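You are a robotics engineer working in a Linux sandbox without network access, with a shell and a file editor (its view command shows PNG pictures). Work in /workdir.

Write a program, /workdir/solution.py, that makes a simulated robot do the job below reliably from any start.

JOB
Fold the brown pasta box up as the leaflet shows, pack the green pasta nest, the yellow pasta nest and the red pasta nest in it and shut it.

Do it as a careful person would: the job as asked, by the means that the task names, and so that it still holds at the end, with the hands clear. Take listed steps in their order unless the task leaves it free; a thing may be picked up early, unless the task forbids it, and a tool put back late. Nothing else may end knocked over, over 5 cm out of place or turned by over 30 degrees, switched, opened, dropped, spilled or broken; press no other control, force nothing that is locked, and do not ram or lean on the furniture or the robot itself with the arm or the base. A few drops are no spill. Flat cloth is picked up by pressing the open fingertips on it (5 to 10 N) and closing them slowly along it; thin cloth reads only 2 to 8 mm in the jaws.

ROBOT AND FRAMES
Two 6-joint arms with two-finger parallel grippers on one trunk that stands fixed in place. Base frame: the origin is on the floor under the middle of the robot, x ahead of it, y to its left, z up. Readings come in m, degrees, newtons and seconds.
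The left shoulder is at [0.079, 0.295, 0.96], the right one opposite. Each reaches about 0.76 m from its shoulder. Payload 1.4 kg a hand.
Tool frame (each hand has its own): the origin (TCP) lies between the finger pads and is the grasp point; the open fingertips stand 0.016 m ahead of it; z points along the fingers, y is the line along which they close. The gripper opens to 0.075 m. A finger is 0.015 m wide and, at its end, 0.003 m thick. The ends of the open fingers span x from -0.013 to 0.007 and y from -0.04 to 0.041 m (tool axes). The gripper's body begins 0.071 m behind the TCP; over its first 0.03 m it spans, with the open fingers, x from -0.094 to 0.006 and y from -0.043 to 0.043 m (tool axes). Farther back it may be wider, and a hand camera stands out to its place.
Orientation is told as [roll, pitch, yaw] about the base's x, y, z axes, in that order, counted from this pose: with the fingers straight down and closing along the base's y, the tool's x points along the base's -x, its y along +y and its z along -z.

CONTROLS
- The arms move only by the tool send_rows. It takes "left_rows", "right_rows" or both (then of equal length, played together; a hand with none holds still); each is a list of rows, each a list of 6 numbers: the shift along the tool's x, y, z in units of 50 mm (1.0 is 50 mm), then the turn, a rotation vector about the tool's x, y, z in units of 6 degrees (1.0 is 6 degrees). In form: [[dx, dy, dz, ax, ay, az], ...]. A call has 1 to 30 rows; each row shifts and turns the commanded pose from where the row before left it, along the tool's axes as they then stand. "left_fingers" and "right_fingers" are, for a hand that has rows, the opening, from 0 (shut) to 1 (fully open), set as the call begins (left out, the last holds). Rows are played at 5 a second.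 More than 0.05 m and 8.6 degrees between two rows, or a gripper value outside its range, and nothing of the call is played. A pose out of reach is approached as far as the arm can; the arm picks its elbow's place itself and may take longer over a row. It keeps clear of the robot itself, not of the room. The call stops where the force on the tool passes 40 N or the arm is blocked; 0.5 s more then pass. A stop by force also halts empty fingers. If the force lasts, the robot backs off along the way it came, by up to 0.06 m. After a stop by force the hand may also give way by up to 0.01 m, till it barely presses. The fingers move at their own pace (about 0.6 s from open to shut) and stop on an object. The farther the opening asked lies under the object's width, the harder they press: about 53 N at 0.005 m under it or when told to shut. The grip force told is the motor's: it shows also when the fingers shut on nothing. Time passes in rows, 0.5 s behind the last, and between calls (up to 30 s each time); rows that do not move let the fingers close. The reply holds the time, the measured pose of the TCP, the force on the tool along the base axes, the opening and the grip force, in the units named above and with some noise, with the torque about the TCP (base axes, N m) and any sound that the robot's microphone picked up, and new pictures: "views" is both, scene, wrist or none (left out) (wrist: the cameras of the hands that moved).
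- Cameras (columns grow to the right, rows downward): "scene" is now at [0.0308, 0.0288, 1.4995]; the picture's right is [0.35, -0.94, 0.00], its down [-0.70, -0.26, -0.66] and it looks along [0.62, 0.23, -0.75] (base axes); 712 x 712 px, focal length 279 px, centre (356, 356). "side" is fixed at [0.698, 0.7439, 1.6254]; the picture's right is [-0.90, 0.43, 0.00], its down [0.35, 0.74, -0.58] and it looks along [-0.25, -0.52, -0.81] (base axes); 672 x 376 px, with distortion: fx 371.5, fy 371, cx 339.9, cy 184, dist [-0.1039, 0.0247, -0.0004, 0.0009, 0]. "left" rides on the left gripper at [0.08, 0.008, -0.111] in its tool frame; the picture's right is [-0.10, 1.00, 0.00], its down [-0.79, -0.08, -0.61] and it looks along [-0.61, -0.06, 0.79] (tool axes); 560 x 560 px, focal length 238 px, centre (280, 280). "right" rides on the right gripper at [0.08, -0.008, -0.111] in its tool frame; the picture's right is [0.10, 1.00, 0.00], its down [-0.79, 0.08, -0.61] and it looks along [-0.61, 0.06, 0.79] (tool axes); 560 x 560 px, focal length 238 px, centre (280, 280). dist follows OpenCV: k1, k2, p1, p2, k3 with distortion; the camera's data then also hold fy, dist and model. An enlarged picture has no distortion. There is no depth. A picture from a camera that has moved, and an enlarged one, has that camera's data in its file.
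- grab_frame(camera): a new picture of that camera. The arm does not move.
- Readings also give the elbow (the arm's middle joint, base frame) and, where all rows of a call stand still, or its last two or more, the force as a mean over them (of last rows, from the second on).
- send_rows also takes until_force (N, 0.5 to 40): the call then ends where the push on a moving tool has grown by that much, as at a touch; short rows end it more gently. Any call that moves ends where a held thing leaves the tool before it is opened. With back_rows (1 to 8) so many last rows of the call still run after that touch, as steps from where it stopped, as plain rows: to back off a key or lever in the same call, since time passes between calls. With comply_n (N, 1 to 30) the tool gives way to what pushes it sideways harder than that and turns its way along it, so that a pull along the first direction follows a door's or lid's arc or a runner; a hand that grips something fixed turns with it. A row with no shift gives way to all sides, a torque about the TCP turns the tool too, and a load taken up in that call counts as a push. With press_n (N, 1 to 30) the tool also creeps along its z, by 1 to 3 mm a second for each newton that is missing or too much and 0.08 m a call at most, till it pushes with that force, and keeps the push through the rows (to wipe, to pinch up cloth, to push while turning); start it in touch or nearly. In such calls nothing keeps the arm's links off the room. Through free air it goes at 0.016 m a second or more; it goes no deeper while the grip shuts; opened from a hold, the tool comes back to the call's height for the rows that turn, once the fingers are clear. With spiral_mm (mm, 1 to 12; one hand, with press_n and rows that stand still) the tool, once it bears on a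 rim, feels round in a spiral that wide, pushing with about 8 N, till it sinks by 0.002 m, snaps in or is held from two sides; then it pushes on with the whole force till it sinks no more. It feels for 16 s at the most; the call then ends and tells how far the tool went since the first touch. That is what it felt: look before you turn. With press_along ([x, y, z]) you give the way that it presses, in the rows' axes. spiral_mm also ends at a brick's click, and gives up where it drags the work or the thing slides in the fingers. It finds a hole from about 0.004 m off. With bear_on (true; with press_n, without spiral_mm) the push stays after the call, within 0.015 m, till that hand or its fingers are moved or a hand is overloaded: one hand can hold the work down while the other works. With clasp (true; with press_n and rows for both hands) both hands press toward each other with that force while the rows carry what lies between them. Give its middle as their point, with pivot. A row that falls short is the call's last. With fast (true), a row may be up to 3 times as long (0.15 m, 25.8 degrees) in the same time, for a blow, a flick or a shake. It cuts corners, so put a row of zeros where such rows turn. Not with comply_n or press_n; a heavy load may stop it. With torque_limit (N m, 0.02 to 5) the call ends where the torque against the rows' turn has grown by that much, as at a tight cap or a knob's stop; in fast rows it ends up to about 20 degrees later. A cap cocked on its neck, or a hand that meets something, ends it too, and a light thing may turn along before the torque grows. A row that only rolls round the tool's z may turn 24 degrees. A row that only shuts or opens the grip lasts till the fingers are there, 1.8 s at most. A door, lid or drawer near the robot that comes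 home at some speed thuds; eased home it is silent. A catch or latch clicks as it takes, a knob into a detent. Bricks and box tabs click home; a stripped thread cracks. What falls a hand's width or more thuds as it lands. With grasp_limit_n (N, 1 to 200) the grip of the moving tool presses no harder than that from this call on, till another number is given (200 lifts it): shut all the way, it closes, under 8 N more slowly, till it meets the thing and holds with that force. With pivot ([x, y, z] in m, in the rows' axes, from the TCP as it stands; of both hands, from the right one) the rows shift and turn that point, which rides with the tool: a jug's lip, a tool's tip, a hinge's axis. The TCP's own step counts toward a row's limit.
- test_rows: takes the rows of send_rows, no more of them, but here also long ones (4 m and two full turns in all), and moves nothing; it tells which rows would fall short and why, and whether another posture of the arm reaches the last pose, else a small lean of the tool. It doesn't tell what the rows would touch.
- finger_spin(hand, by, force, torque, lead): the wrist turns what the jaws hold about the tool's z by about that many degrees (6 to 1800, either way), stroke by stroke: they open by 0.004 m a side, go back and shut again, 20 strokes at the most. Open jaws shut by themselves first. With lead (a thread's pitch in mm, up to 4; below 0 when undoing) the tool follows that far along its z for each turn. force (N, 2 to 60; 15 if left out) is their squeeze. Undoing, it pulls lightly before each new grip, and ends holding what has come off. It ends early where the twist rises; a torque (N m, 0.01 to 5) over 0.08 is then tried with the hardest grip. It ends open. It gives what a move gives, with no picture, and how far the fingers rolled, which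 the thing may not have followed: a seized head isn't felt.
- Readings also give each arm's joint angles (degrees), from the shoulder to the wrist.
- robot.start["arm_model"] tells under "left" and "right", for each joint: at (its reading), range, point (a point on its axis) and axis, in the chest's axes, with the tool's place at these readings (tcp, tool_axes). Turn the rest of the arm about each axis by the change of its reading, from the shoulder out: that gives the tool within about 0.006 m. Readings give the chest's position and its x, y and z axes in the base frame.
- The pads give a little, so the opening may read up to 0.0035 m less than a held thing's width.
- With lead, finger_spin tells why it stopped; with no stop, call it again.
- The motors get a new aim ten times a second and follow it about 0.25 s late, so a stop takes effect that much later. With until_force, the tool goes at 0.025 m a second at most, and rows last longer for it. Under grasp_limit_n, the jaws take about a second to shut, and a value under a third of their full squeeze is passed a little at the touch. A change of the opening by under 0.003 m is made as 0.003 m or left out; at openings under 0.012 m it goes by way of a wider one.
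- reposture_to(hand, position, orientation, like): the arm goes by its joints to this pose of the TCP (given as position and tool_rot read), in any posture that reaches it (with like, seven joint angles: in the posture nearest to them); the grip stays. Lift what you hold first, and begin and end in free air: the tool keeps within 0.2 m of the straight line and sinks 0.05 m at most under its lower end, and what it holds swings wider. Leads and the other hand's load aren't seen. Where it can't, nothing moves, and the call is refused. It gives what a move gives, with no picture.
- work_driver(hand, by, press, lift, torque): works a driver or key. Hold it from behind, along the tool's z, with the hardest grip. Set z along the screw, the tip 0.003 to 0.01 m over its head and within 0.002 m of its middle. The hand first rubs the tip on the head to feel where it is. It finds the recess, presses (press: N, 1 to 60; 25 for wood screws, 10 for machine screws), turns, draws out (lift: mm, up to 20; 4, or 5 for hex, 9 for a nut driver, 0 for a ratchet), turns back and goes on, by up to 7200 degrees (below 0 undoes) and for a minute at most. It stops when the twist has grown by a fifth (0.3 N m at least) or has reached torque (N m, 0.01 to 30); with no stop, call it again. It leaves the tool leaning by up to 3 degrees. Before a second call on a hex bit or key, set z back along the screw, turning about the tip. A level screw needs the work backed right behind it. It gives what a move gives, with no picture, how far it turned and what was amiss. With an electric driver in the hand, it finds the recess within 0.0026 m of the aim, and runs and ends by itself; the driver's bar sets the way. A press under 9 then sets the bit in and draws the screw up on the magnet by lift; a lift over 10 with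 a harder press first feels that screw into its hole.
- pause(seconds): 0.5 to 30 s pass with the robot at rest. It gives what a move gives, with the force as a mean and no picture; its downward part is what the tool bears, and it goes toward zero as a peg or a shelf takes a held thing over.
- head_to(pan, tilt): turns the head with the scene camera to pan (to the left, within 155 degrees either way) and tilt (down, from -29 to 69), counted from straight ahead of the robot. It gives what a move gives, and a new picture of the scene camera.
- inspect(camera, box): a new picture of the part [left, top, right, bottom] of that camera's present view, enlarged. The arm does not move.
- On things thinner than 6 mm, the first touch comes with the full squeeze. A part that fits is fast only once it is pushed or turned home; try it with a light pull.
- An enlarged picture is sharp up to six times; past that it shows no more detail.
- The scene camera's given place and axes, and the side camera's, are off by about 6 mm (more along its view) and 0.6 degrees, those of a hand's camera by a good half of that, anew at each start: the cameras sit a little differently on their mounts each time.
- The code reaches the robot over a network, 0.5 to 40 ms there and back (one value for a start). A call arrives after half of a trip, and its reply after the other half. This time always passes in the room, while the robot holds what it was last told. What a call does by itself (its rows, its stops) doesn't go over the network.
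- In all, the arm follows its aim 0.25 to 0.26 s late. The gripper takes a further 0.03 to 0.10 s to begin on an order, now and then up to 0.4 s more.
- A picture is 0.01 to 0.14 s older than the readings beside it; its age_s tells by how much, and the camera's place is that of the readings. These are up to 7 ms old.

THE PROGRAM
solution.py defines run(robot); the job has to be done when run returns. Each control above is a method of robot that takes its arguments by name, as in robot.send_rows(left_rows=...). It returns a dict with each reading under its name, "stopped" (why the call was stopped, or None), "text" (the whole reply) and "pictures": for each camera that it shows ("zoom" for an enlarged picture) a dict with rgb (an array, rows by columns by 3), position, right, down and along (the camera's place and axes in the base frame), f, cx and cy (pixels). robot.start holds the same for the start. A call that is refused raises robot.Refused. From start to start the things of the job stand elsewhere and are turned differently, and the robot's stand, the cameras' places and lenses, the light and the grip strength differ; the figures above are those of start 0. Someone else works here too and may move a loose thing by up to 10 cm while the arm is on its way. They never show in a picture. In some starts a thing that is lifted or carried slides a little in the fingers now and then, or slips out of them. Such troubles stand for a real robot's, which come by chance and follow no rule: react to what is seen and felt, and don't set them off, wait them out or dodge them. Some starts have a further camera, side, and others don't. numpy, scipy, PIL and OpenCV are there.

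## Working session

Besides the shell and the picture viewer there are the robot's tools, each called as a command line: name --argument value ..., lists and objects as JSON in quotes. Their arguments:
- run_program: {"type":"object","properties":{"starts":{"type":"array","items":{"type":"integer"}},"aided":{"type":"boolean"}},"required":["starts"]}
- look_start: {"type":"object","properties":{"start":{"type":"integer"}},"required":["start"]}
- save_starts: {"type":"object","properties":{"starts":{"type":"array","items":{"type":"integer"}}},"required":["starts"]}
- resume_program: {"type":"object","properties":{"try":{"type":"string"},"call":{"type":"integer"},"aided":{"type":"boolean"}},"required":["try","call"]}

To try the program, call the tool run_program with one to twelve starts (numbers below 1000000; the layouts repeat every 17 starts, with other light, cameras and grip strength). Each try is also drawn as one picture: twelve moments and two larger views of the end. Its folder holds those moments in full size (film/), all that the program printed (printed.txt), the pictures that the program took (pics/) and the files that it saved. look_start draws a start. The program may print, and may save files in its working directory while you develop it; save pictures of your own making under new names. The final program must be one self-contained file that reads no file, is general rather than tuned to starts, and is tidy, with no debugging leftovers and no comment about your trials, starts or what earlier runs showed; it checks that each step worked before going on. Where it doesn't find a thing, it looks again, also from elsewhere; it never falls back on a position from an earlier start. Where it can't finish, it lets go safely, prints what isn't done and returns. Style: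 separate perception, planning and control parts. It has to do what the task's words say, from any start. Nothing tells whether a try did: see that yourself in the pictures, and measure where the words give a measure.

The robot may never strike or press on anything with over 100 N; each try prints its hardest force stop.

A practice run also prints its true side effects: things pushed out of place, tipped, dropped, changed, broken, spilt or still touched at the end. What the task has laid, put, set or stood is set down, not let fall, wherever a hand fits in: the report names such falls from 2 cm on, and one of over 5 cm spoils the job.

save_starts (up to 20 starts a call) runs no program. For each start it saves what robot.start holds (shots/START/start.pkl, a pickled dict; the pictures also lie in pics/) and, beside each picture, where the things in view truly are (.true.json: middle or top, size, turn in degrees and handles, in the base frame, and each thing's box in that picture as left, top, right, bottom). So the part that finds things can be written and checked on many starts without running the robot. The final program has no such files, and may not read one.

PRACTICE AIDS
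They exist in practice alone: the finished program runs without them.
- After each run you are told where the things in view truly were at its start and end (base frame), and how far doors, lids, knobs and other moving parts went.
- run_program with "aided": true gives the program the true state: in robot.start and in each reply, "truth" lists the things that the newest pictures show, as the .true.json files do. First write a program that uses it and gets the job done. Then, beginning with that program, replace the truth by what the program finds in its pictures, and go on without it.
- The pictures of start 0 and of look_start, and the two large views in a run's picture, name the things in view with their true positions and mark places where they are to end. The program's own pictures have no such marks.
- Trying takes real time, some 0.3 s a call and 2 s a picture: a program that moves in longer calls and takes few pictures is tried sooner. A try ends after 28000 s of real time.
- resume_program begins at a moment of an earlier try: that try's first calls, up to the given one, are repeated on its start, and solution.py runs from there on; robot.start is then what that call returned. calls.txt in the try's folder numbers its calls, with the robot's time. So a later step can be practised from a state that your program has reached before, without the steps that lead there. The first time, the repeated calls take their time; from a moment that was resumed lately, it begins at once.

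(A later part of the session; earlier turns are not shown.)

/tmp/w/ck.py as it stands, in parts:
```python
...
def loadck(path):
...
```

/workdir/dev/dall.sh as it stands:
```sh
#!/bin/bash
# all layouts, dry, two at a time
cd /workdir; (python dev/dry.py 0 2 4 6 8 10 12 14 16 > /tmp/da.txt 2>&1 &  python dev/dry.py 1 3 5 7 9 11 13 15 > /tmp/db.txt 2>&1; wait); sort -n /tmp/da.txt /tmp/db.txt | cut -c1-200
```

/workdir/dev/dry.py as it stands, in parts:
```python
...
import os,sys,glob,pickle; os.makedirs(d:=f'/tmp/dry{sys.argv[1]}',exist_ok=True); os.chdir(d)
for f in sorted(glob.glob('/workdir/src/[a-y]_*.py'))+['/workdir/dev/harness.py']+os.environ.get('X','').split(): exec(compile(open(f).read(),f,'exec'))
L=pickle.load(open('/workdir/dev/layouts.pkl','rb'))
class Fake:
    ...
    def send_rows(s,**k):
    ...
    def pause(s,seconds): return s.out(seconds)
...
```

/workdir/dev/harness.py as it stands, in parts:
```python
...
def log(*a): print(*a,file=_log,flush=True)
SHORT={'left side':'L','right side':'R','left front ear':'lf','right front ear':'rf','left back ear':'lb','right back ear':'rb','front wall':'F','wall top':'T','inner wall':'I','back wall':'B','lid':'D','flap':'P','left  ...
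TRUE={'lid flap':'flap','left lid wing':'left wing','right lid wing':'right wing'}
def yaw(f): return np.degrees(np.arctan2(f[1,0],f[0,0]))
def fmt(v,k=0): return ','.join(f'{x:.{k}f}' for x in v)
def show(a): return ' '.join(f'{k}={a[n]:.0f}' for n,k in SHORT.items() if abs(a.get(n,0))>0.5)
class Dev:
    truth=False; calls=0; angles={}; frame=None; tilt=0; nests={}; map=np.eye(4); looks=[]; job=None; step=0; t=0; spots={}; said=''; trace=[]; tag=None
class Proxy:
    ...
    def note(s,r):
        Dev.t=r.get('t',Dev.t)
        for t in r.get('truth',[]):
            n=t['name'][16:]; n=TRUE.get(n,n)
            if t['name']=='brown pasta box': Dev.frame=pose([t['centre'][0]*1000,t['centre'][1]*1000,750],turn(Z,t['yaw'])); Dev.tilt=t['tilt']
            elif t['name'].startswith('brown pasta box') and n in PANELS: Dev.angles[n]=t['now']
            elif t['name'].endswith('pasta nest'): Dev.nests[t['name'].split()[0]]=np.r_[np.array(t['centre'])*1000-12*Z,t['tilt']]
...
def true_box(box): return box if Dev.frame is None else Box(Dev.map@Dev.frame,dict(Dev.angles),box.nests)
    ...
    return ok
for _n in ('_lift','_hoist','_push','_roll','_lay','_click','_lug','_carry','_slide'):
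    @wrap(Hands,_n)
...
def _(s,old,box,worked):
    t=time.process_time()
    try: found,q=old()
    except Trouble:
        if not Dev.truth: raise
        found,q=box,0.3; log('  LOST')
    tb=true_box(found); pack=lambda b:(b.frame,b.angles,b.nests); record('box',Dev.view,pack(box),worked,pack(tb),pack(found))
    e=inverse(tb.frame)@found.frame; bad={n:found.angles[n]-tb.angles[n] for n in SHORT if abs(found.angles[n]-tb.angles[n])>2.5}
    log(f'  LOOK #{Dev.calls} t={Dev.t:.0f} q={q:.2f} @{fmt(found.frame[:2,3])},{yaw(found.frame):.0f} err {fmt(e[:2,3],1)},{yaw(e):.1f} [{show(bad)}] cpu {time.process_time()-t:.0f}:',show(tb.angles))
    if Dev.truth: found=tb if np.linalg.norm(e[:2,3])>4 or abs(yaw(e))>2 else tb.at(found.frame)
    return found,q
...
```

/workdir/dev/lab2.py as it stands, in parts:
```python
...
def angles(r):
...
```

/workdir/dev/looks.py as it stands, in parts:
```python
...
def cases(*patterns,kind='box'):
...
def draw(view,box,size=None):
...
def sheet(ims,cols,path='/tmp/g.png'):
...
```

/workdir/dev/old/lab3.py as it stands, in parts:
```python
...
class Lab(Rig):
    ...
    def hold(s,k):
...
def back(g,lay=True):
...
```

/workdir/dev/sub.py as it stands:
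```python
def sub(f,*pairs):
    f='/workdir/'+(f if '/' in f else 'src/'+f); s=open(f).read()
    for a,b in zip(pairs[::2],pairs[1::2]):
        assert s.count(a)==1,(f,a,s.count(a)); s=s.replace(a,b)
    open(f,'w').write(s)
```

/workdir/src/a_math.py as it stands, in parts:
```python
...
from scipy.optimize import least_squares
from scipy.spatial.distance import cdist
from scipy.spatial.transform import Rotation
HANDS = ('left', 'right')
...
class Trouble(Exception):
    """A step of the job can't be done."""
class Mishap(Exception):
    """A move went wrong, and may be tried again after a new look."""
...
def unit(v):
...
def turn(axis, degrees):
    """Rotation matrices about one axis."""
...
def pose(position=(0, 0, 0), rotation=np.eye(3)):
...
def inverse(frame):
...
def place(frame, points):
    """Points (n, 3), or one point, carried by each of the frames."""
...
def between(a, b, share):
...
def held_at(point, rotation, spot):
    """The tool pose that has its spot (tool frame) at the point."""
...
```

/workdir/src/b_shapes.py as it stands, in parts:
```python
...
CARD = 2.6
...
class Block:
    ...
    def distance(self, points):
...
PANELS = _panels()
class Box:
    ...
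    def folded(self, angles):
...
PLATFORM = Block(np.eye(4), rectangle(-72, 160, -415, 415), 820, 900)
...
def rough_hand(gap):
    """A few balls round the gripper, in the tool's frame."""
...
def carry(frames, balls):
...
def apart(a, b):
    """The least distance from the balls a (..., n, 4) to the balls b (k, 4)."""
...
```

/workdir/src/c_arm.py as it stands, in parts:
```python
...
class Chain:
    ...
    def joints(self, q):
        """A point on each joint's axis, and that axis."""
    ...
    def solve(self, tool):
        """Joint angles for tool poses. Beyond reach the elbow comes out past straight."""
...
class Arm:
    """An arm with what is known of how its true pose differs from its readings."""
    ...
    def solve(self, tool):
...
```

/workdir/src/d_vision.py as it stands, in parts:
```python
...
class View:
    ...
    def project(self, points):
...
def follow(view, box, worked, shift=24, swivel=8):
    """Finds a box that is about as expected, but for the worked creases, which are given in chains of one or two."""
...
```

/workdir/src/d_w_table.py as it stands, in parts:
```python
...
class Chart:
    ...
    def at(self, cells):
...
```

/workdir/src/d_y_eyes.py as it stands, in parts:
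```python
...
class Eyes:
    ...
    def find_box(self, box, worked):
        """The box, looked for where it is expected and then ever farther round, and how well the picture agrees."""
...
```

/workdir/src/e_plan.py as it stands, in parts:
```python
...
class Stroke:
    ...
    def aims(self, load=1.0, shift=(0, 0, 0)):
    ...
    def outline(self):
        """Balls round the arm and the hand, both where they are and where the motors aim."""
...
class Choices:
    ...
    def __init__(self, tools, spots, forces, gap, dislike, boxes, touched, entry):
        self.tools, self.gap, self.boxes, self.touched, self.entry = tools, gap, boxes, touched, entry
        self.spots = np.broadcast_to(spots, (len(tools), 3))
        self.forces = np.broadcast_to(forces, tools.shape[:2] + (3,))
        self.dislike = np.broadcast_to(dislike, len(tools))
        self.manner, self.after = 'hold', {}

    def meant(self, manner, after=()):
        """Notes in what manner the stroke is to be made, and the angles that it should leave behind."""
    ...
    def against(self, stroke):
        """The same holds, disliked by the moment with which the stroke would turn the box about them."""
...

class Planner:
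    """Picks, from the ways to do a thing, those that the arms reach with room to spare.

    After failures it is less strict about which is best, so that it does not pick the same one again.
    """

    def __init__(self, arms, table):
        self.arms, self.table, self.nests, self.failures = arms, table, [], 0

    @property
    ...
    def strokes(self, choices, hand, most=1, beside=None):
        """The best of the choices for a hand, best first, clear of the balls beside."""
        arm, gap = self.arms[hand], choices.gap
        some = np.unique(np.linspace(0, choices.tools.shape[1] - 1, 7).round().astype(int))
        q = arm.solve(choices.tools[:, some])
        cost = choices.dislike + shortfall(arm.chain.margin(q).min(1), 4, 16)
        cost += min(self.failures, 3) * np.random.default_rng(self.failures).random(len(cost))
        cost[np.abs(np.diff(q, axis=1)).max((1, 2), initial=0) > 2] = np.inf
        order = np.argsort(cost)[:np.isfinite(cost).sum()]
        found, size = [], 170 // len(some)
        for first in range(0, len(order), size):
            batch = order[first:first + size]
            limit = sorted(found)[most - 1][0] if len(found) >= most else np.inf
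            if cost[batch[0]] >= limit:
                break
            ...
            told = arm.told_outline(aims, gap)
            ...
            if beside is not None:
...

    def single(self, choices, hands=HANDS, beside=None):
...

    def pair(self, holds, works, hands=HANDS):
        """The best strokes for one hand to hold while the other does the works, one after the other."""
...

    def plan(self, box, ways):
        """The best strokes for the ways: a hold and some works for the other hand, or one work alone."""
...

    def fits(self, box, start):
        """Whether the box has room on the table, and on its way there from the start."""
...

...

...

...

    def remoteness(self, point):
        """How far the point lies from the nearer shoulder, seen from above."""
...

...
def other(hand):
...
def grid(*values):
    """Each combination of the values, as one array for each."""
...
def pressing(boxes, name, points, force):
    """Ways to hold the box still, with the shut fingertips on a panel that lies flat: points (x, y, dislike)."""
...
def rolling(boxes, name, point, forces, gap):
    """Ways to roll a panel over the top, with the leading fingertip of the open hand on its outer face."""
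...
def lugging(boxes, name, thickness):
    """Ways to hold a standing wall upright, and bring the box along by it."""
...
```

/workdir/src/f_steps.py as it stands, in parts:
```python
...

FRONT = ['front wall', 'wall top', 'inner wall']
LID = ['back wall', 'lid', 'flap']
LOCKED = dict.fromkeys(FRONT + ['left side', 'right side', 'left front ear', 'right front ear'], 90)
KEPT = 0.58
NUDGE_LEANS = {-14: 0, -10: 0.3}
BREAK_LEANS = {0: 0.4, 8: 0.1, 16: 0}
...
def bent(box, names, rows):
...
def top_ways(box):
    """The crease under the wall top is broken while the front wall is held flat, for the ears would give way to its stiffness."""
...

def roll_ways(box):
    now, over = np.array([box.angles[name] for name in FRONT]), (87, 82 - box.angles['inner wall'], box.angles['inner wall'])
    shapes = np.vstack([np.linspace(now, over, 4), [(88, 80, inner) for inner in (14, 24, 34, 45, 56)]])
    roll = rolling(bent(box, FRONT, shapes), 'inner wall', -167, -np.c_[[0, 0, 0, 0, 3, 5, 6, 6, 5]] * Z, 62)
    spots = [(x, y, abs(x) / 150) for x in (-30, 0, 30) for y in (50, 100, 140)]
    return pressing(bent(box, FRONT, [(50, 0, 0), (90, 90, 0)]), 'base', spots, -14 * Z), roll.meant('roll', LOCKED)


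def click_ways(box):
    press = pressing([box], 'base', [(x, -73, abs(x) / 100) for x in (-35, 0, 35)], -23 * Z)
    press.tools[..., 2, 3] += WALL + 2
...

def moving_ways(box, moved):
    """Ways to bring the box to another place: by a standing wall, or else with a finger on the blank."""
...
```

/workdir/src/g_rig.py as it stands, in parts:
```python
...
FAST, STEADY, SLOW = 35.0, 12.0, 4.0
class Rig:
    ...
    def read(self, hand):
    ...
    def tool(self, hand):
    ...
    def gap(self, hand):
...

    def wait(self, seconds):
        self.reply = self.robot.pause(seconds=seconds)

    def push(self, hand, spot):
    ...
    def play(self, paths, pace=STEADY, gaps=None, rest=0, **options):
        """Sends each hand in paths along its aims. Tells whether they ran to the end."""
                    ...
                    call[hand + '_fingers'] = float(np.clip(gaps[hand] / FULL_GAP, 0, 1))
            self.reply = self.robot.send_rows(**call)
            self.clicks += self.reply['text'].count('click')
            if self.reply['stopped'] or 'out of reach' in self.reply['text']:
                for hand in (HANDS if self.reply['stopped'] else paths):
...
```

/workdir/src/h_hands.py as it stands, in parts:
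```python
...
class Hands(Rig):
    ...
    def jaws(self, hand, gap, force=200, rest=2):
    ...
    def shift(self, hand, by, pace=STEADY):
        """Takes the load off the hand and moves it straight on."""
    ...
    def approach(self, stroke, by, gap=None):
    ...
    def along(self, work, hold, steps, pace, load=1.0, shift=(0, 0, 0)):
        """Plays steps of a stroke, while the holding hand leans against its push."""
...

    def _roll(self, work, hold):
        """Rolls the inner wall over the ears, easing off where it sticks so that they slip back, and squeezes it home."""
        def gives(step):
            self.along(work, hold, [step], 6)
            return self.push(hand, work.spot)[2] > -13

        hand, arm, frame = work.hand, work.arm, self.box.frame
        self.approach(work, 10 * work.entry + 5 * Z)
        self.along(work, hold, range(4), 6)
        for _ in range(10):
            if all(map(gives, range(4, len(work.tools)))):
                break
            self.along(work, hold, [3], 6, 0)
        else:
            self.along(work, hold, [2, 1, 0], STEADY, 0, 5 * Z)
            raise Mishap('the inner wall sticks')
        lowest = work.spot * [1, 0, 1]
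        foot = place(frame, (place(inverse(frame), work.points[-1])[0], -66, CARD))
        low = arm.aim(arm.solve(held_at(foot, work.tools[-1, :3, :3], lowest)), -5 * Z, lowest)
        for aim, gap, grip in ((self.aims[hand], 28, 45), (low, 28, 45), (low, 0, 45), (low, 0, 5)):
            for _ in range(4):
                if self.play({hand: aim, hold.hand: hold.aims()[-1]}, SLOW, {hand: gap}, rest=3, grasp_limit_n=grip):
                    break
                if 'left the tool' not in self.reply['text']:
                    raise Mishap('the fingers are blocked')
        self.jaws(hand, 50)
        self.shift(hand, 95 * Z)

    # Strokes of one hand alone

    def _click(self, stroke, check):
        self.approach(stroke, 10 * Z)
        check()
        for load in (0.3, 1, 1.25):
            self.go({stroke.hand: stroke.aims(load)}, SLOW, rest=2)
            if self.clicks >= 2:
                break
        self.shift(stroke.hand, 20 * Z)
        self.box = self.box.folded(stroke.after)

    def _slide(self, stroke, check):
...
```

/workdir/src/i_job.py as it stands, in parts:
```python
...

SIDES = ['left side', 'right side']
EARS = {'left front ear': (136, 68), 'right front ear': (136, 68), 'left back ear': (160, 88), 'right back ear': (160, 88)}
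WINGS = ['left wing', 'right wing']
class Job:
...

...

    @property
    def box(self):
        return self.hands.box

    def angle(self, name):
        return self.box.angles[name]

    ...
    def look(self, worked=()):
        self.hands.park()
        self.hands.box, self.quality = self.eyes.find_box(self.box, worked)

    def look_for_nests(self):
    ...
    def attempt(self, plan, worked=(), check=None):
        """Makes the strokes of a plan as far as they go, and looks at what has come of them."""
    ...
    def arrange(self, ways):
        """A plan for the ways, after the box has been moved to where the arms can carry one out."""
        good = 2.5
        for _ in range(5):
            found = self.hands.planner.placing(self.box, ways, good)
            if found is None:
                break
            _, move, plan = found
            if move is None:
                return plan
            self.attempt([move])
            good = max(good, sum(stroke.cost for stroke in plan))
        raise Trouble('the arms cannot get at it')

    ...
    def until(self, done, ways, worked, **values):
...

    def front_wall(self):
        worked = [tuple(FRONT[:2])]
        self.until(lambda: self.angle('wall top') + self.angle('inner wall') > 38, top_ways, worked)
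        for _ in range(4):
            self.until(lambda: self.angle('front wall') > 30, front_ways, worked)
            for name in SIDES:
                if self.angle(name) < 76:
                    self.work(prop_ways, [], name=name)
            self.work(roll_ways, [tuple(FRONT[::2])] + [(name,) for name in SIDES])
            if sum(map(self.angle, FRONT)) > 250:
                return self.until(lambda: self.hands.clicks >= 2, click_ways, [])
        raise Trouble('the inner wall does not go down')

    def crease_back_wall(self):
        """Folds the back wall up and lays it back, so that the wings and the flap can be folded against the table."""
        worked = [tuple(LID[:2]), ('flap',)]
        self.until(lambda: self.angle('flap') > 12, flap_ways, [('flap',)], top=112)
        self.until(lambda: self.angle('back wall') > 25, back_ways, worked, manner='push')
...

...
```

```bash
cd /workdir; cat > /tmp/e1.py <<'E'
exec(open('/workdir/dev/sub.py').read())
s=open('/workdir/src/e_plan.py').read()
a=s.index('    def fits(self, box, start):'); b=s.index('    def remoteness(self, point):')
s=s[:a]+'''    def standing_room(self, box, frames):
        """How much room the box would have at each of the frames, to the table's edge and to the things on it."""
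        things = [block for block in self.low + self.table.tall + [PLATFORM] if block.distance(box.frame[:3, 3] + 9 * Z) > 50]
        rim = place(inverse(box.frame), box.rim())
        overhang = np.select([np.arange(len(rim)) < len(PANELS['base'].rim), rim[:, 2] < 12], [-25, 5], np.inf)
        points = place(frames, rim)
        return np.min([(overhang - self.table.top.distance(points)).min(-1), *(block.distance(points).min(-1) for block in things)], 0)

    def placing(self, box, ways, good):
        """The plan for the ways at the best place for the box, and a stroke that brings it toward there if it stands elsewhere.

        No place is taken to be better than one with a plan of good cost.
        """
        plan, move = self.plan(box, ways), None
        if (best := cost_of(plan)) < good + 0.7:
            return plan, move
        steps = np.array([40, 40, 15])
        places = np.transpose(grid(range(-7, 8), range(-7, 8), range(-9, 10) if handles(box) else [0])) * steps
        frames = pose(places * [1, 1, 0]) @ box.frame @ pose(rotation=turn(Z, places[:, 2]))
        least = min(self.standing_room(box, box.frame), 12) - 1
        free = self.standing_room(box, frames) > least
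        places, frames = places[free], frames[free]
        pairs = KDTree(places / steps).query_pairs(1.1, np.inf, output_type='ndarray').T
        lengths = np.linalg.norm((places[pairs[0]] - places[pairs[1]]) / (200, 200, 60), axis=1)
        start = np.abs(places).sum(1).argmin()
        efforts, before = dijkstra(csr_matrix((lengths, pairs), (len(places),) * 2), False, start, True)
        shapes = [box] + [choices.boxes[-1] for choices in ways(box) if choices]
        for goal in np.argsort(efforts)[1:]:
            if efforts[goal] + 0.7 + good >= best:
                break
            there = min(self.standing_room(shape, frames[goal]) for shape in shapes) > 12 and self.plan(box.at(frames[goal]), ways)
            if efforts[goal] + 0.7 + cost_of(there) < best:
                path = [goal]
                while before[path[-1]] != start:
                    path.append(before[path[-1]])
                if toward := self.move(box, frames[path], least - 4):
                    best, plan, move = efforts[goal] + 0.7 + cost_of(there), there, toward
        return plan, move

    def move(self, box, frames, least):
        """A stroke that takes the box straight to one of the frames, of which the first are the most welcome."""
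        best, found = np.inf, None
        for rank, frame in enumerate(frames):
            passed = np.array([between(box.frame, frame, share) for share in np.linspace(0, 1, 13)])
            if min(rank, 1) + rank / 4 < best and self.standing_room(box, passed).min() > least:
                for stroke in filter(None, map(self.single, moving_ways([box.at(each) for each in passed[::2]]))):
                    if min(rank, 1) + rank / 4 + stroke.cost < best:
                        best, found = min(rank, 1) + rank / 4 + stroke.cost, stroke
        return found

'''+s[b:]
open('/workdir/src/e_plan.py','w').write(s)
sub('e_plan.py','''class Planner:
''','''def cost_of(plan):
    return sum(stroke.cost for stroke in plan) if plan else np.inf


class Planner:
''')
s=open('/workdir/src/f_steps.py').read()
a=s.index('def moving_ways(')
s=s[:a]+'''def handles(box):
    """The standing walls by which the box can be held, and how thick they are."""
    return {name: CARD for name in SIDES if box.angles[name] > 60} | ({'front wall': 9.2} if box.angles['inner wall'] > 75 else {})


def moving_ways(boxes):
    """Ways to bring the box along a path: by a standing wall, or else with a finger on the blank."""
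    spots = [(x, y, np.hypot(x, y - 50) / 100) for x in (-30, 0, 30) for y in (20, 50, 80)]
    force = -6 * Z + 3.5 * unit(boxes[-1].frame[:3, 3] - boxes[0].frame[:3, 3])
    return [lugging(boxes, *wall) for wall in handles(boxes[0]).items()] or [pressing(boxes, 'base', spots, force).meant('slide')]
'''
open('/workdir/src/f_steps.py','w').write(s)
sub('f_steps.py',"FRONT = ['front wall'","SIDES = ['left side', 'right side']\nFRONT = ['front wall'","LOCKED = dict.fromkeys(FRONT + ['left side', 'right side', 'left front ear',","LOCKED = dict.fromkeys(FRONT + SIDES + ['left front ear',")
sub('i_job.py',"SIDES = ['left side', 'right side']\n","",
'''        for _ in range(5):
            found = self.hands.planner.placing(self.box, ways, good)
            if found is None:
                break
            _, move, plan = found
            if move is None:
                return plan
            self.attempt([move])
            good = max(good, sum(stroke.cost for stroke in plan))
''','''        for _ in range(9):
            plan, move = self.hands.planner.placing(self.box, ways, good)
            if plan is None:
                break
            if move is None:
                return plan
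            self.attempt([move])
            good = max(good, cost_of(plan))
''')
sub('a_math.py','from scipy.spatial.distance import cdist','from scipy.sparse import csr_matrix\nfrom scipy.sparse.csgraph import dijkstra\nfrom scipy.spatial import KDTree\nfrom scipy.spatial.distance import cdist')
E
python /tmp/e1.py; cat > /tmp/t21.py <<'E'
import sys; sys.path.insert(0,'/workdir/dev'); from ck import *
for path,w in (('063_start0/ck/163',top_ways),('063_start3/ck/331',functools.partial(wing_ways,name='left wing',top=157))):
    pl,box,_=loadck(f'/workdir/runs/{path}.pkl'); good=2.5
    for i in range(6):
        t=time.time(); plan,move=pl.placing(box,w,good)
        print(fmt(box.frame[:2,3]),round(yaw(box.frame)),plan and [(k.manner,k.hand,round(k.cost,1)) for k in plan],plan and (fmt(plan[0].boxes[0].frame[:2,3]),round(yaw(plan[0].boxes[0].frame))),move and (move.hand,round(move.cost,1)),round(time.time()-t),flush=True)
        if not move: break
        box=move.boxes[-1]; good=max(good,cost_of(plan))
E
time python /tmp/t21.py; cat /tmp/s1.txt; tail -12 /tmp/s2.txt
```

```text
403,143 31 None None None 88
462,104 3 [('hold', 'left', np.float64(0.4)), ('nudge', 'right', np.float64(0.4)), ('push', 'right', np.float64(0.0)), ('set', 'right', np.float64(0.0))] ('622,64', 63) ('left', np.float64(0.5)) 35
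622,64 63 [('hold', 'left', np.float64(0.4)), ('nudge', 'right', np.float64(0.4)), ('push', 'right', np.float64(0.0)), ('set', 'right', np.float64(0.0))] ('622,64', 63) None 1
top
 -90 ....... ....... ..3.... ....... ....... ....... .......
 -60 ....... ..21111 .111212 .2..111 .....1. ....4.. .......
 -30 3333333 1111111 .201111 .31.111 ...222. ....... .......
   0 .211111 2111111 .221111 ..22111 ....2.. ....... .......
  60 ....... ....... 3...... 1110111 .000000 .000000 .100000
  90 ....... ....... ....... ....... 1112221 0000000 0000101
63 s
raise
 -90 ....... ....... ....... ....... ....... ....... .......
 -60 ....... ....... ....... ....... ....... ....... .......
 -30 .110010 ..11100 ..11110 ....111 ....... ....... .......
   0 1000000 1000000 1100000 2100000 .110000 ..11111 ...32..
  30 01..... 1021111 0100000 0000000 .000001 ...001. .......
  60 ....... ....... ....... .111111 ..21001 ....... .......
  90 ....... ....... ....... ....... ....... ....... .......
57 s
real	2m4.505s
user	1m50.097s
sys	0m0.552s
```

```bash
cd /workdir; pkill -f t23.py; cat > /tmp/t22.py <<'E'
import sys; sys.path.insert(0,'/workdir/dev'); from ck import *
pl,box0,_=loadck(f'/workdir/runs/063_start0/ck/163.pkl')
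print([np.degrees(a.offsets) for a in pl.arms.values()],[a.shift for a in pl.arms.values()])
NUDGE_LEANS.update({-5:1.2,0:2})
def d(k,R): return f"{k.manner}:{k.hand[0]}{k.cost:.1f} p({fmt(place(inverse(R),k.points[0])[:2])}) z({fmt(R[:3,:3].T@k.tools[0,:3,2]*100)})x({fmt(R[:3,:3].T@k.tools[0,:3,0]*10)})"
for mv,t in (((0,0,0),0),((-40,80,0),-15),((0,40,0),-15),((0,0,0),15)):
    box=box0.at(pose(mv)@box0.frame@pose(rotation=turn(Z,t))); print(mv,t)
    holds,nudge,push=top_ways(box)
    for h in HANDS:
        for s in pl.strokes(nudge,h,40):
            t0=time.time(); hold=pl.single(holds.against(s),[other(h)],s.outline())
            if hold:
                p=pl.single(push,[h],hold.outline())
                print('  ',d(s,box.frame),d(hold,box.frame),p and round(p.cost,1),round(time.time()-t0,1))
E
time python /tmp/t22.py
```

```text
[array([-1.3, -0.7,  0.7, -1.1, -2.2,  1.2]), array([ 1.1,  0.5, -0.1, -1.4,  3.1,  1.9])] [array([-1. , -0.9,  0.3]), array([ 1.2, -0.5,  0.6])]
(0, 0, 0) 0
   nudge:r2.5 p(-48,-181) z(-0,0,-100)x(-10,0,0) hold:l0.7 p(-14,-87) z(24,-42,-87)x(-9,-5,-0) 0.4 0.3
(-40, 80, 0) -15
   nudge:l0.1 p(48,-181) z(0,-24,-97)x(-10,0,-0) hold:r1.3 p(-0,-87) z(62,-18,-77)x(-3,-10,-0) 0.8 0.3
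   nudge:l0.4 p(48,-181) z(0,-17,-98)x(-10,0,-0) hold:r1.7 p(14,-87) z(62,-18,-77)x(-7,-5,-5) None 0.3
   nudge:r1.4 p(-48,-181) z(0,-9,-100)x(-10,0,-0) hold:l0.8 p(-14,-87) z(16,-62,-77)x(-10,-2,-0) 0.2 0.4
   nudge:r2.1 p(-48,-181) z(-0,-0,-100)x(-10,0,0) hold:l0.7 p(-14,-96) z(16,-62,-77)x(-10,-2,-0) 0.3 0.3
(0, 40, 0) -15
   nudge:r1.4 p(-48,-181) z(0,-9,-100)x(-10,0,-0) hold:l0.8 p(-14,-87) z(16,-62,-77)x(-10,-2,-0) 0.2 0.4
   nudge:r2.1 p(-48,-181) z(-0,-0,-100)x(-10,0,0) hold:l0.7 p(-14,-96) z(16,-62,-77)x(-10,-2,-0) 0.3 0.3
(0, 0, 0) 15
   nudge:l0.2 p(18,-178) z(0,-24,-97)x(-10,0,-0) hold:r1.6 p(-14,-87) z(45,-46,-77)x(-7,-7,-0) None 0.2
   nudge:l0.3 p(48,-181) z(0,-24,-97)x(-10,0,-0) hold:r1.9 p(0,-87) z(62,-18,-77)x(-3,-10,-0) None 0.2
real	0m21.491s
user	0m21.121s
sys	0m0.564s
```

```bash
cd /workdir; cat > /tmp/e1.py <<'E'
exec(open('/workdir/dev/sub.py').read())
s=open('/workdir/src/e_plan.py').read()
a=s.index('    def pair(self, holds, works'); b=s.index('    def plan(self, box, ways):')
s=s[:a]+'''    def pair(self, holds, works):
        """The best strokes for one hand to hold while the other does the works, one after the other.

        Where no plain hold leaves room for all of them, the later ones are left to another plan.
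        """
        best, plan = np.inf, None
        options = {hand: [] for hand in HANDS}
        for hand, work in itertools.product(HANDS, works):
            options[hand].append(all(options[hand]) and self.strokes(work, hand, 24))
        tries = [(len(works), rank) for rank in (0, 5, 13, 23)] + [(1, rank) for rank in (0, 1, 2, 4, 7, 11, 16) if len(works) > 1]
        for (count, rank), hand in itertools.product(tries, HANDS):
            if not all(options[hand][:count]) or rank >= max(map(len, options[hand][:count])):
                continue
            chosen = [strokes[min(rank, len(strokes) - 1)] for strokes in options[hand][:count]]
            if cost_of(chosen) >= best - 0.3 - (count < len(works)):
                continue
            if hold := self.single(holds.against(chosen[0]), [other(hand)], np.vstack([stroke.outline() for stroke in chosen])):
                chosen += itertools.takewhile(bool, (self.single(work, [hand], hold.outline()) for work in works[count:]))
                if len(chosen) < len(works):
                    hold.cost += 1.5 if holds.manner == 'hold' else np.inf
                if cost_of([hold] + chosen) < best:
                    best, plan = cost_of([hold] + chosen), [hold] + chosen
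        return plan

'''+s[b:]
open('/workdir/src/e_plan.py','w').write(s)
sub('e_plan.py','''        q = arm.solve(choices.tools[:, some])
''','''        if hand not in choices.joints:
            choices.joints[hand] = arm.solve(choices.tools[:, some])
        q = choices.joints[hand]
''','''        order = np.argsort(cost)[:np.isfinite(cost).sum()]
''','''        order = np.argsort(cost)[:np.isfinite(cost).sum()]
        if beside is not None and len(order):
            order = order[apart(carry(choices.tools[order, -1], rough_hand(gap)), beside) > 10]
''',"self.manner, self.after = 'hold', {}","self.manner, self.after, self.joints = 'hold', {}, {}")
sub('f_steps.py','NUDGE_LEANS = {-14: 0, -10: 0.3}','NUDGE_LEANS = {-14: 0, -10: 0.3, -5: 1.6}')
E
python /tmp/e1.py; time python /tmp/t21.py
```

```text
403,143 31 [('hold', 'right', np.float64(1.1)), ('nudge', 'left', np.float64(0.1)), ('push', 'left', np.float64(1.4))] ('363,183', 46) ('left', np.float64(0.0)) 5
363,183 46 [('hold', 'right', np.float64(1.1)), ('nudge', 'left', np.float64(0.1)), ('push', 'left', np.float64(1.4))] ('363,183', 46) None 0
462,104 3 [('hold', 'left', np.float64(0.3)), ('nudge', 'right', np.float64(1.8)), ('push', 'right', np.float64(0.0)), ('set', 'right', np.float64(0.0))] ('582,64', 48) ('left', np.float64(0.1)) 18
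582,64 48 [('hold', 'left', np.float64(0.3)), ('nudge', 'right', np.float64(1.8)), ('push', 'right', np.float64(0.0)), ('set', 'right', np.float64(0.0))] ('582,64', 48) None 0
real	0m24.204s
user	0m23.750s
sys	0m0.656s
```

```bash
cd /workdir; cat > /tmp/e1.py <<'E'
exec(open('/workdir/dev/sub.py').read())
sub('f_steps.py','-5: 1.6}','-5: 2.5}',
'''def roll_ways(box):
    now, over = np.array([box.angles[name] for name in FRONT]), (87, 82 - box.angles['inner wall'], box.angles['inner wall'])
    shapes = np.vstack([np.linspace(now, over, 4), [(88, 80, inner) for inner in (14, 24, 34, 45, 56)]])
    roll = rolling(bent(box, FRONT, shapes), 'inner wall', -167, -np.c_[[0, 0, 0, 0, 3, 5, 6, 6, 5]] * Z, 62)
    spots = [(x, y, abs(x) / 150) for x in (-30, 0, 30) for y in (50, 100, 140)]
    return pressing(bent(box, FRONT, [(50, 0, 0), (90, 90, 0)]), 'base', spots, -14 * Z), roll.meant('roll', LOCKED)
''','''def roll_ways(box):
    """The inner wall is rolled over the ears, unless it hangs down inside already, and is squeezed home."""
    now, over = np.array([box.angles[name] for name in FRONT]), (87, 82 - box.angles['inner wall'], box.angles['inner wall'])
    shapes = np.vstack([np.linspace(now, over, 4), [(88, 80, inner) for inner in (14, 24, 34, 45, 56)]])
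    forces = np.r_[[4 * (now.sum() > 130)] * 4, 3, 5, 6, 6, 5]
    manner, first = ('squeeze', -1) if now.sum() > 235 else ('roll', 0)
    roll = rolling(bent(box, FRONT, shapes[first:]), 'inner wall', -167, -np.outer(forces[first:], Z), 62)
    spots = [(x, y, abs(x) / 150) for x in (-30, 0, 30) for y in (50, 100, 140)]
    return pressing(bent(box, FRONT, [(50, 0, 0), (90, 90, 0)]), 'base', spots, -14 * Z), roll.meant(manner, LOCKED)
''')
s=open('/workdir/src/h_hands.py').read()
a=s.index('    def _roll(self, work, hold):'); b=s.index('    # Strokes of one hand alone')
s=s[:a]+'''    def _roll(self, work, hold):
        """Rolls the inner wall over the ears, easing off where it sticks so that they slip back."""
        def gives(step):
            self.along(work, hold, [step], 6)
            return self.push(work.hand, work.spot)[2] > -13

        self.approach(work, 10 * work.entry + 5 * Z)
        self.along(work, hold, range(4), 6)
        for _ in range(10):
            if all(map(gives, range(4, len(work.tools)))):
                return self.clamp(work, hold)
            self.along(work, hold, [3], 6, 0)
        self.along(work, hold, [2, 1, 0], STEADY, 0, 5 * Z)
        raise Mishap('the inner wall sticks')

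    def _squeeze(self, work, hold):
        self.approach(work, 45 * Z)
        self.along(work, hold, [0], 8, 0)
        self.clamp(work, hold)

    def clamp(self, work, hold):
        """Squeezes the inner wall against the front wall. Its tabs drag on the base, and go on a little with each new squeeze."""
        def grip(aim, gap, force):
            for _ in range(4):
                if self.play({hand: aim, hold.hand: hold.aims()[-1]}, SLOW, {hand: gap}, rest=3, grasp_limit_n=force):
                    return self.gap(hand)
                if 'left the tool' not in self.reply['text']:
                    break
            raise Mishap('the fingers are blocked')

        hand, arm, frame, lowest = work.hand, work.arm, self.box.frame, work.spot * [1, 0, 1]
        foot = place(frame, (place(inverse(frame), work.points[-1])[0], -66, CARD))
        low = arm.solve(held_at(foot, work.tools[-1, :3, :3], lowest))
        grip(self.aims[hand], 28, 200)
        grip(arm.aim(low, -5 * Z, lowest), 28, 200)
        sink = place(self.tool(hand), lowest)[2] - foot[2]
        aim = arm.aim(arm.solve(held_at(foot + (sink + 1) * Z - 4 * frame[:3, 1], work.tools[-1, :3, :3], lowest)))
        for _ in range(8):
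            thickness = grip(aim, 0, 200)
            grip(aim, 0, 3)
            if thickness < 10.5:
                break
        self.jaws(hand, 50)
        self.shift(hand, 95 * Z)

'''+s[b:]
open('/workdir/src/h_hands.py','w').write(s)
sub('g_rig.py','''        self.reply = self.robot.pause(seconds=seconds)
''','''        self.hear(self.robot.pause(seconds=seconds))
''','''            self.reply = self.robot.send_rows(**call)
            self.clicks += self.reply['text'].count('click')
''','''            self.hear(self.robot.send_rows(**call))
''','''    def wait(self, seconds):''','''    def hear(self, reply):
        self.reply = reply
        self.clicks += reply['text'].count('click')

    def wait(self, seconds):''')
s=open('/workdir/src/i_job.py').read()
a=s.index('    def front_wall(self):'); b=s.index('    def crease_back_wall(self):')
s=s[:a]+'''    def front_wall(self):
        """Folds the front wall up, its top over and the inner wall down, till both of its tabs have clicked into their slots."""
        worked = [tuple(FRONT[::2])] + [(name,) for name in SIDES]
        self.until(lambda: self.angle('wall top') + self.angle('inner wall') > 38, top_ways, [tuple(FRONT[:2])])
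        for _ in range(5):
            self.until(lambda: self.angle('front wall') > 30, front_ways, [tuple(FRONT[:2])])
            for name in SIDES:
                if self.angle(name) < 76:
                    self.work(prop_ways, [], name=name)
            self.work(roll_ways, worked)
            if not self.locked and sum(map(self.angle, FRONT)) > 235:
                self.work(click_ways, worked)
            if self.locked:
                return
        raise Trouble('the tabs do not click home')

'''+s[b:]
open('/workdir/src/i_job.py','w').write(s)
sub('i_job.py','''    def angle(self, name):
''','''    @property
    def locked(self):
        return self.hands.clicks >= 2

    def angle(self, name):
''','''        self.hands.box, self.quality = self.eyes.find_box(self.box, worked)
''','''        known = LOCKED if self.locked else {}
        found, self.quality = self.eyes.find_box(self.box.folded(known), [names for names in worked if names[0] not in known])
        self.hands.box = found.folded(known)
''','good = 2.5','good = 1.6')
sub('dev/harness.py',"'_roll','_lay'","'_roll','_squeeze','_lay'",
'''        for t in r.get('truth',[]):
            n=t['name'][16:]; n=TRUE.get(n,n)
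''','''        if 'truth' in r: Dev.fresh=[TRUE.get(t['name'][16:],t['name'][16:]) for t in r['truth']]
        for t in r.get('truth',[]):
            n=t['name'][16:]; n=TRUE.get(n,n)
''',
"    tb=true_box(found); pack=","    tb=true_box(found); stale={n:found.angles[n] for n in SHORT if n not in Dev.fresh}; tb=tb.folded(stale); pack=",
"""    if Dev.truth: found=tb if""","""    if Dev.truth=='big':
        fix={n:tb.angles[n] for n,v in bad.items() if abs(v)>15 and n not in FRONT[1:]}; far=np.linalg.norm(e[:2,3])>5 or abs(yaw(e))>3
        if fix or far: log('  REPAIR',show(fix),far); found=tb if far or 'front wall' in fix else found.folded(fix)
    elif Dev.truth: found=tb if""",
"show(tb.angles))\n","show(tb.angles),*(['stale',*map(SHORT.get,stale)] if 0<len(stale)<14 else []))\n","truth=False; calls=0;","truth=False; fresh=[]; calls=0;")
E
python /tmp/e1.py; cat v.sh; (A='' dev/dall.sh > /tmp/dall.txt 2>&1 &); time python dev/looks.py '063*' '062*' '061*'
```

```text
#!/bin/bash
# v.sh RUN : short view of a log
grep -v '^     \.' /workdir/runs/$1/log.txt | grep -v '^     [a-z]*$' | grep -v check | sed 's/ z([^ ]*//g; s/ err [^ ]*//; s/ cpu [0-9]*//' | cut -c1-${2:-130}
062_start0 252 q=-0.06 err 24,-18 [T=-5] like -190 vs -224
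062_start0 285 q=0.10 err 2,-10 [F=56 T=115] like 274 vs -33
062_start0 353 q=0.32 err -1,1 [L=6 F=21 T=-14 I=-21] like 862 vs 704
062_start0 373 q=0.35 err 1,0 [L=7] like 1053 vs 948
062_start0 413 q=0.35 err 1,0 [L=6] like 1048 vs 959
063_start14 244 q=0.31 err -1,0 [T=19 I=-25] like 845 vs 763
063_start14 252 q=0.31 err 0,0 [T=16 I=-15] like 850 vs 784
063_start14 260 q=0.30 err -1,0 [T=18 I=-10] like 812 vs 777
063_start14 268 q=0.30 err -0,0 [T=17 I=-8] like 789 vs 792
063_start14 276 q=0.29 err -0,-0 [T=15 I=-7] like 804 vs 761
063_start14 284 q=0.29 err -1,-1 [T=14 I=-4] like 794 vs 773
063_start14 296 q=0.19 err -0,1 [R=13 lf=7 rf=8 lb=-6 F=43 T=40 I=35] like 501 vs 763
063_start3 68 q=0.44 err -1,-1 [L=-8] like 1657 vs 1587
063_start3 98 q=0.40 err -1,-1 [R=24] like 1606 vs 1591
063_start3 284 q=0.38 err -1,-0 [T=13 I=-13] like 1558 vs 1482
063_start3 290 q=0.35 err -1,-1 [T=9 I=-8] like 1435 vs 1368
063_start9 61 q=0.38 err -1,1 [L=-14] like 1144 vs 1103
063_start9 189 q=0.39 err -0,0 [rb=-6] like 1356 vs 1111
063_start9 280 q=0.35 err -1,1 [T=13 I=5] like 1297 vs 1232
063_start9 287 q=0.38 err -1,1 [T=9 I=-9] like 1311 vs 1290
063_start9 336 q=0.36 err -3,1 [L=5] like 1467 vs 967
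063_start9 388 q=0.35 err -1,1 [rw=31] like 1581 vs 1373
063_start9 410 q=0.29 err -1,1 [B=-46] like 1452 vs 287
063_start9 430 q=0.13 err 2,-1 [B=49 lw=-5] like 628 vs 679
24 of 100
real	1m47.369s
user	1m5.311s
sys	0m1.895s
```

```bash
cd /workdir; cat > /tmp/t26.py <<'E'
import sys; args=sys.argv[1:]; sys.argv=sys.argv[:1]; exec(open('/workdir/dev/looks.py').read())
ims=[]
for a in args:
    run,call,name=a.split(':'); name={v:k for k,v in SHORT.items()}[name]
    c=[c for c in cases(run) if c['call']==int(call)][0]; v=c['view'](); f=follow(v,c['expected'],c['worked']); t=c['truth'].at(f.frame)
    px=v.project(np.vstack([f.rim([name]),t.rim([name])])); m=(px.min(0)+px.max(0))/2; h=int(np.ptp(px,axis=0).max()/2+25)
    crop=lambda im:cv2.resize(cv2.getRectSubPix(im,(2*h,2*h),tuple(m.tolist())),(400,400),interpolation=cv2.INTER_CUBIC)
    ims+=[crop(v.rgb),crop(draw(v,f)),crop(draw(v,t))]
    print(a,'exp',c['expected'].angles[name],'found',f.angles[name],'true',t.angles[name],c['worked'])
sheet(ims,3)
E
python /tmp/t26.py 063_start9:388:rw 063_start3:98:R 063_start9:61:L
```

```text
063_start9:388:rw exp 89.05999999999999 found 123.20273234639303 true 92.3 [('back wall', 'lid'), ('right wing',)]
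063_start3:98:R exp 79.19999999999999 found 49.10660815043016 true 24.9 [('right side',)]
063_start9:61:L exp 79.19999999999999 found 62.84336699811282 true 77.0 [('left side',)]
```

View /tmp/g.png

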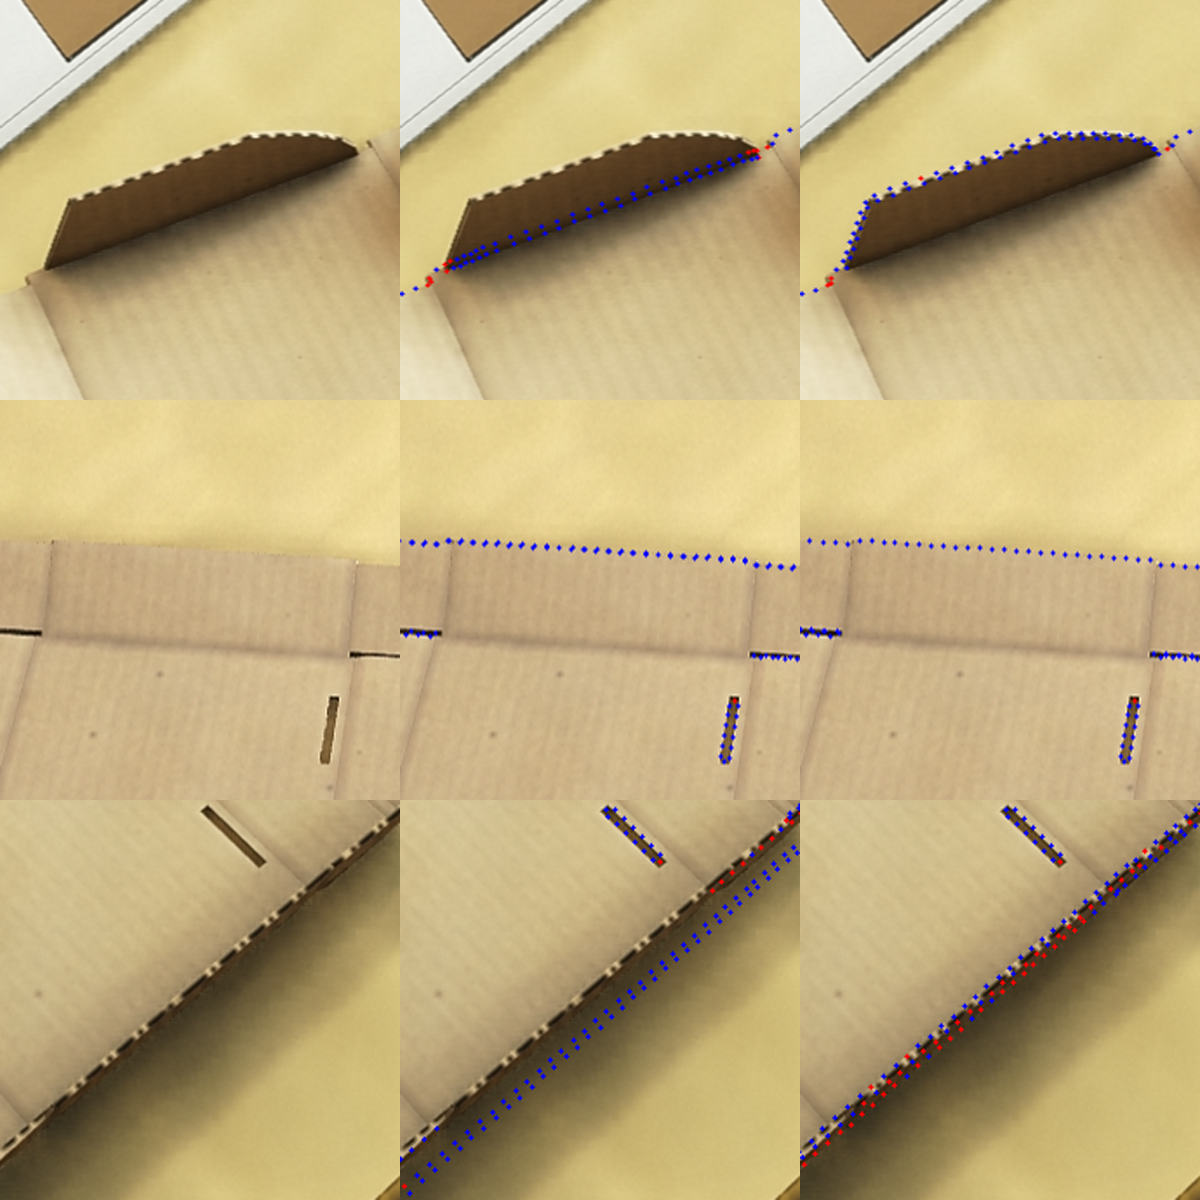

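```bash
cd /workdir; cat > /tmp/t27.py <<'E'
import sys; sys.path.insert(0,'/workdir/dev'); from ck import *
pl,box,c=loadck(f'/workdir/runs/063_start0/ck/163.pkl')
for h,a in pl.arms.items():
    T=a.tool(Arm.REST); print(h,'tcp',T[:3,3],'x',T[:3,0],'z',T[:3,2],'cam',(T@a.camera)[:3,3],np.degrees(a.chain.low),np.degrees(a.chain.high)); print(a.chain.joints(Arm.REST)[0])
L=pickle.load(open('/workdir/dev/layouts.pkl','rb'))
for n in L if isinstance(L,dict) else range(len(L)):
    b,t,ns=L[n]; s=t.tall[0]; print(n,fmt(b.frame[:2,3]),round(yaw(b.frame)),'stand',[fmt(p) for p in place(s.frame,np.array([[*s.outline[0],0],[*s.outline[1],0],[*s.outline[0],310],[*s.outline[1],310]]))],'nests',[fmt(p[:2]) for p in ns.values()])
E
python /tmp/t27.py; cat /tmp/dall.txt; ls /tmp/da.txt; cat /tmp/da.txt /tmp/db.txt
```

```text
left tcp [ 180.4  444.1 1065.6] x [-0.6 -0.7 -0.5] z [ 0.3  0.4 -0.9] cam [  95.7  354.9 1126.1] [-148.  -88.    2.  -88.    2. -118.] [173. 118. 175.  88. 178. 118.]
[[  59.8  300.1  919. ]
 [  72.7  315.4  959.9]
 [ -12.2  214.3 1188.5]
 [ 133.8  388.3 1298.2]
 [ 178.6  441.6 1251.4]
 [ 166.8  427.6 1201.6]]
right tcp [ 182.5 -445.3 1066. ] x [-0.6  0.7 -0.5] z [ 0.3 -0.4 -0.9] cam [  97.9 -356.1 1126.4] [-148.  -88.    2.  -88.    2. -118.] [173. 118. 175.  88. 178. 118.]
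[[  59.8 -299.9  919. ]
 [  72.7 -315.2  959.9]
 [ -12.1 -214.1 1188.6]
 [ 133.9 -388.2 1298.2]
 [ 178.6 -441.5 1251.4]
 [ 166.8 -427.5 1201.7]]
0 429,181 46 stand ['364,710,750', '560,353,750', '466,766,1037', '662,409,1037'] nests ['567,-109', '636,-50', '704,8']
1 356,104 44 stand ['267,571,750', '543,246,750', '355,646,1037', '632,322,1037'] nests ['549,-174', '602,-101', '655,-29']
2 318,140 44 stand ['196,578,750', '539,293,750', '271,668,1037', '613,382,1037'] nests ['501,-154', '566,-92', '631,-30']
3 465,171 0 stand ['679,606,750', '770,175,750', '793,630,1037', '884,199,1037'] nests ['352,-139', '442,-148', '531,-156']
4 470,181 1 stand ['682,522,750', '776,91,750', '795,547,1037', '890,116,1037'] nests ['359,-146', '448,-137', '538,-129']
5 353,107 45 stand ['263,561,750', '571,247,750', '346,642,1037', '654,328,1037'] nests ['534,-176', '591,-106', '648,-37']
6 438,108 46 stand ['280,563,750', '623,290,750', '353,654,1037', '695,381,1037'] nests ['577,-204', '644,-143', '711,-83']
7 456,147 45 stand ['361,567,750', '692,277,750', '438,654,1037', '768,365,1037'] nests ['604,-176', '657,-103', '711,-31']
8 430,35 45 stand ['397,520,750', '623,159,750', '495,582,1037', '722,220,1037'] nests ['547,-277', '607,-210', '668,-144']
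9 398,72 45 stand ['277,512,750', '626,245,750', '348,604,1037', '697,337,1037'] nests ['655,-325', '589,-264', '523,-202']
10 470,61 45 stand ['362,507,750', '682,211,750', '440,592,1037', '761,297,1037'] nests ['593,-255', '658,-192', '723,-129']
11 471,170 0 stand ['688,543,750', '776,109,750', '802,566,1037', '890,132,1037'] nests ['417,-150', '507,-155', '597,-161']
12 369,103 45 stand ['233,567,750', '526,259,750', '317,647,1037', '610,339,1037'] nests ['514,-208', '574,-141', '634,-74']
13 389,202 45 stand ['283,599,750', '620,326,750', '357,689,1037', '693,416,1037'] nests ['574,-70', '636,-5', '698,60']
14 296,179 46 stand ['175,632,750', '485,377,750', '249,722,1037', '559,466,1037'] nests ['429,-101', '506,-55', '583,-8']
15 480,178 0 stand ['725,591,750', '787,148,750', '840,607,1037', '902,164,1037'] nests ['410,-125', '500,-125', '590,-125']
16 420,181 46 stand ['283,611,750', '611,335,750', '358,700,1037', '686,423,1037'] nests ['596,-133', '657,-66', '717,1']
/tmp/da.txt
0 calls 360 real 67: [16 shutting the lid] DONE t=871 cpu=49; 
2 calls 324 real 41: [16 shutting the lid] DONE t=776 cpu=77; 
4 calls 343 real 47: [16 shutting the lid] DONE t=836 cpu=121; 
1 calls 326 real 47: [16 shutting the lid] DONE t=793 cpu=30; 
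3 calls 322 real 53: [16 shutting the lid] DONE t=799 cpu=66; 
5 calls 439 real 34: [7 the front wall] MISHAP the inner wall sticks; [7 the front wall] withdraw; [7 the front wall] MISHAP the inner wall sticks; [7 the front wall] withdraw; [7 the front wall] MISHAP the inner wall sticks; [7 the front wall] withdraw; [7 the front wall] MISHAP the inner wall sticks; [7 the front wall] withdraw; [16 shutting the lid] DONE t=952 cpu=96; 
```

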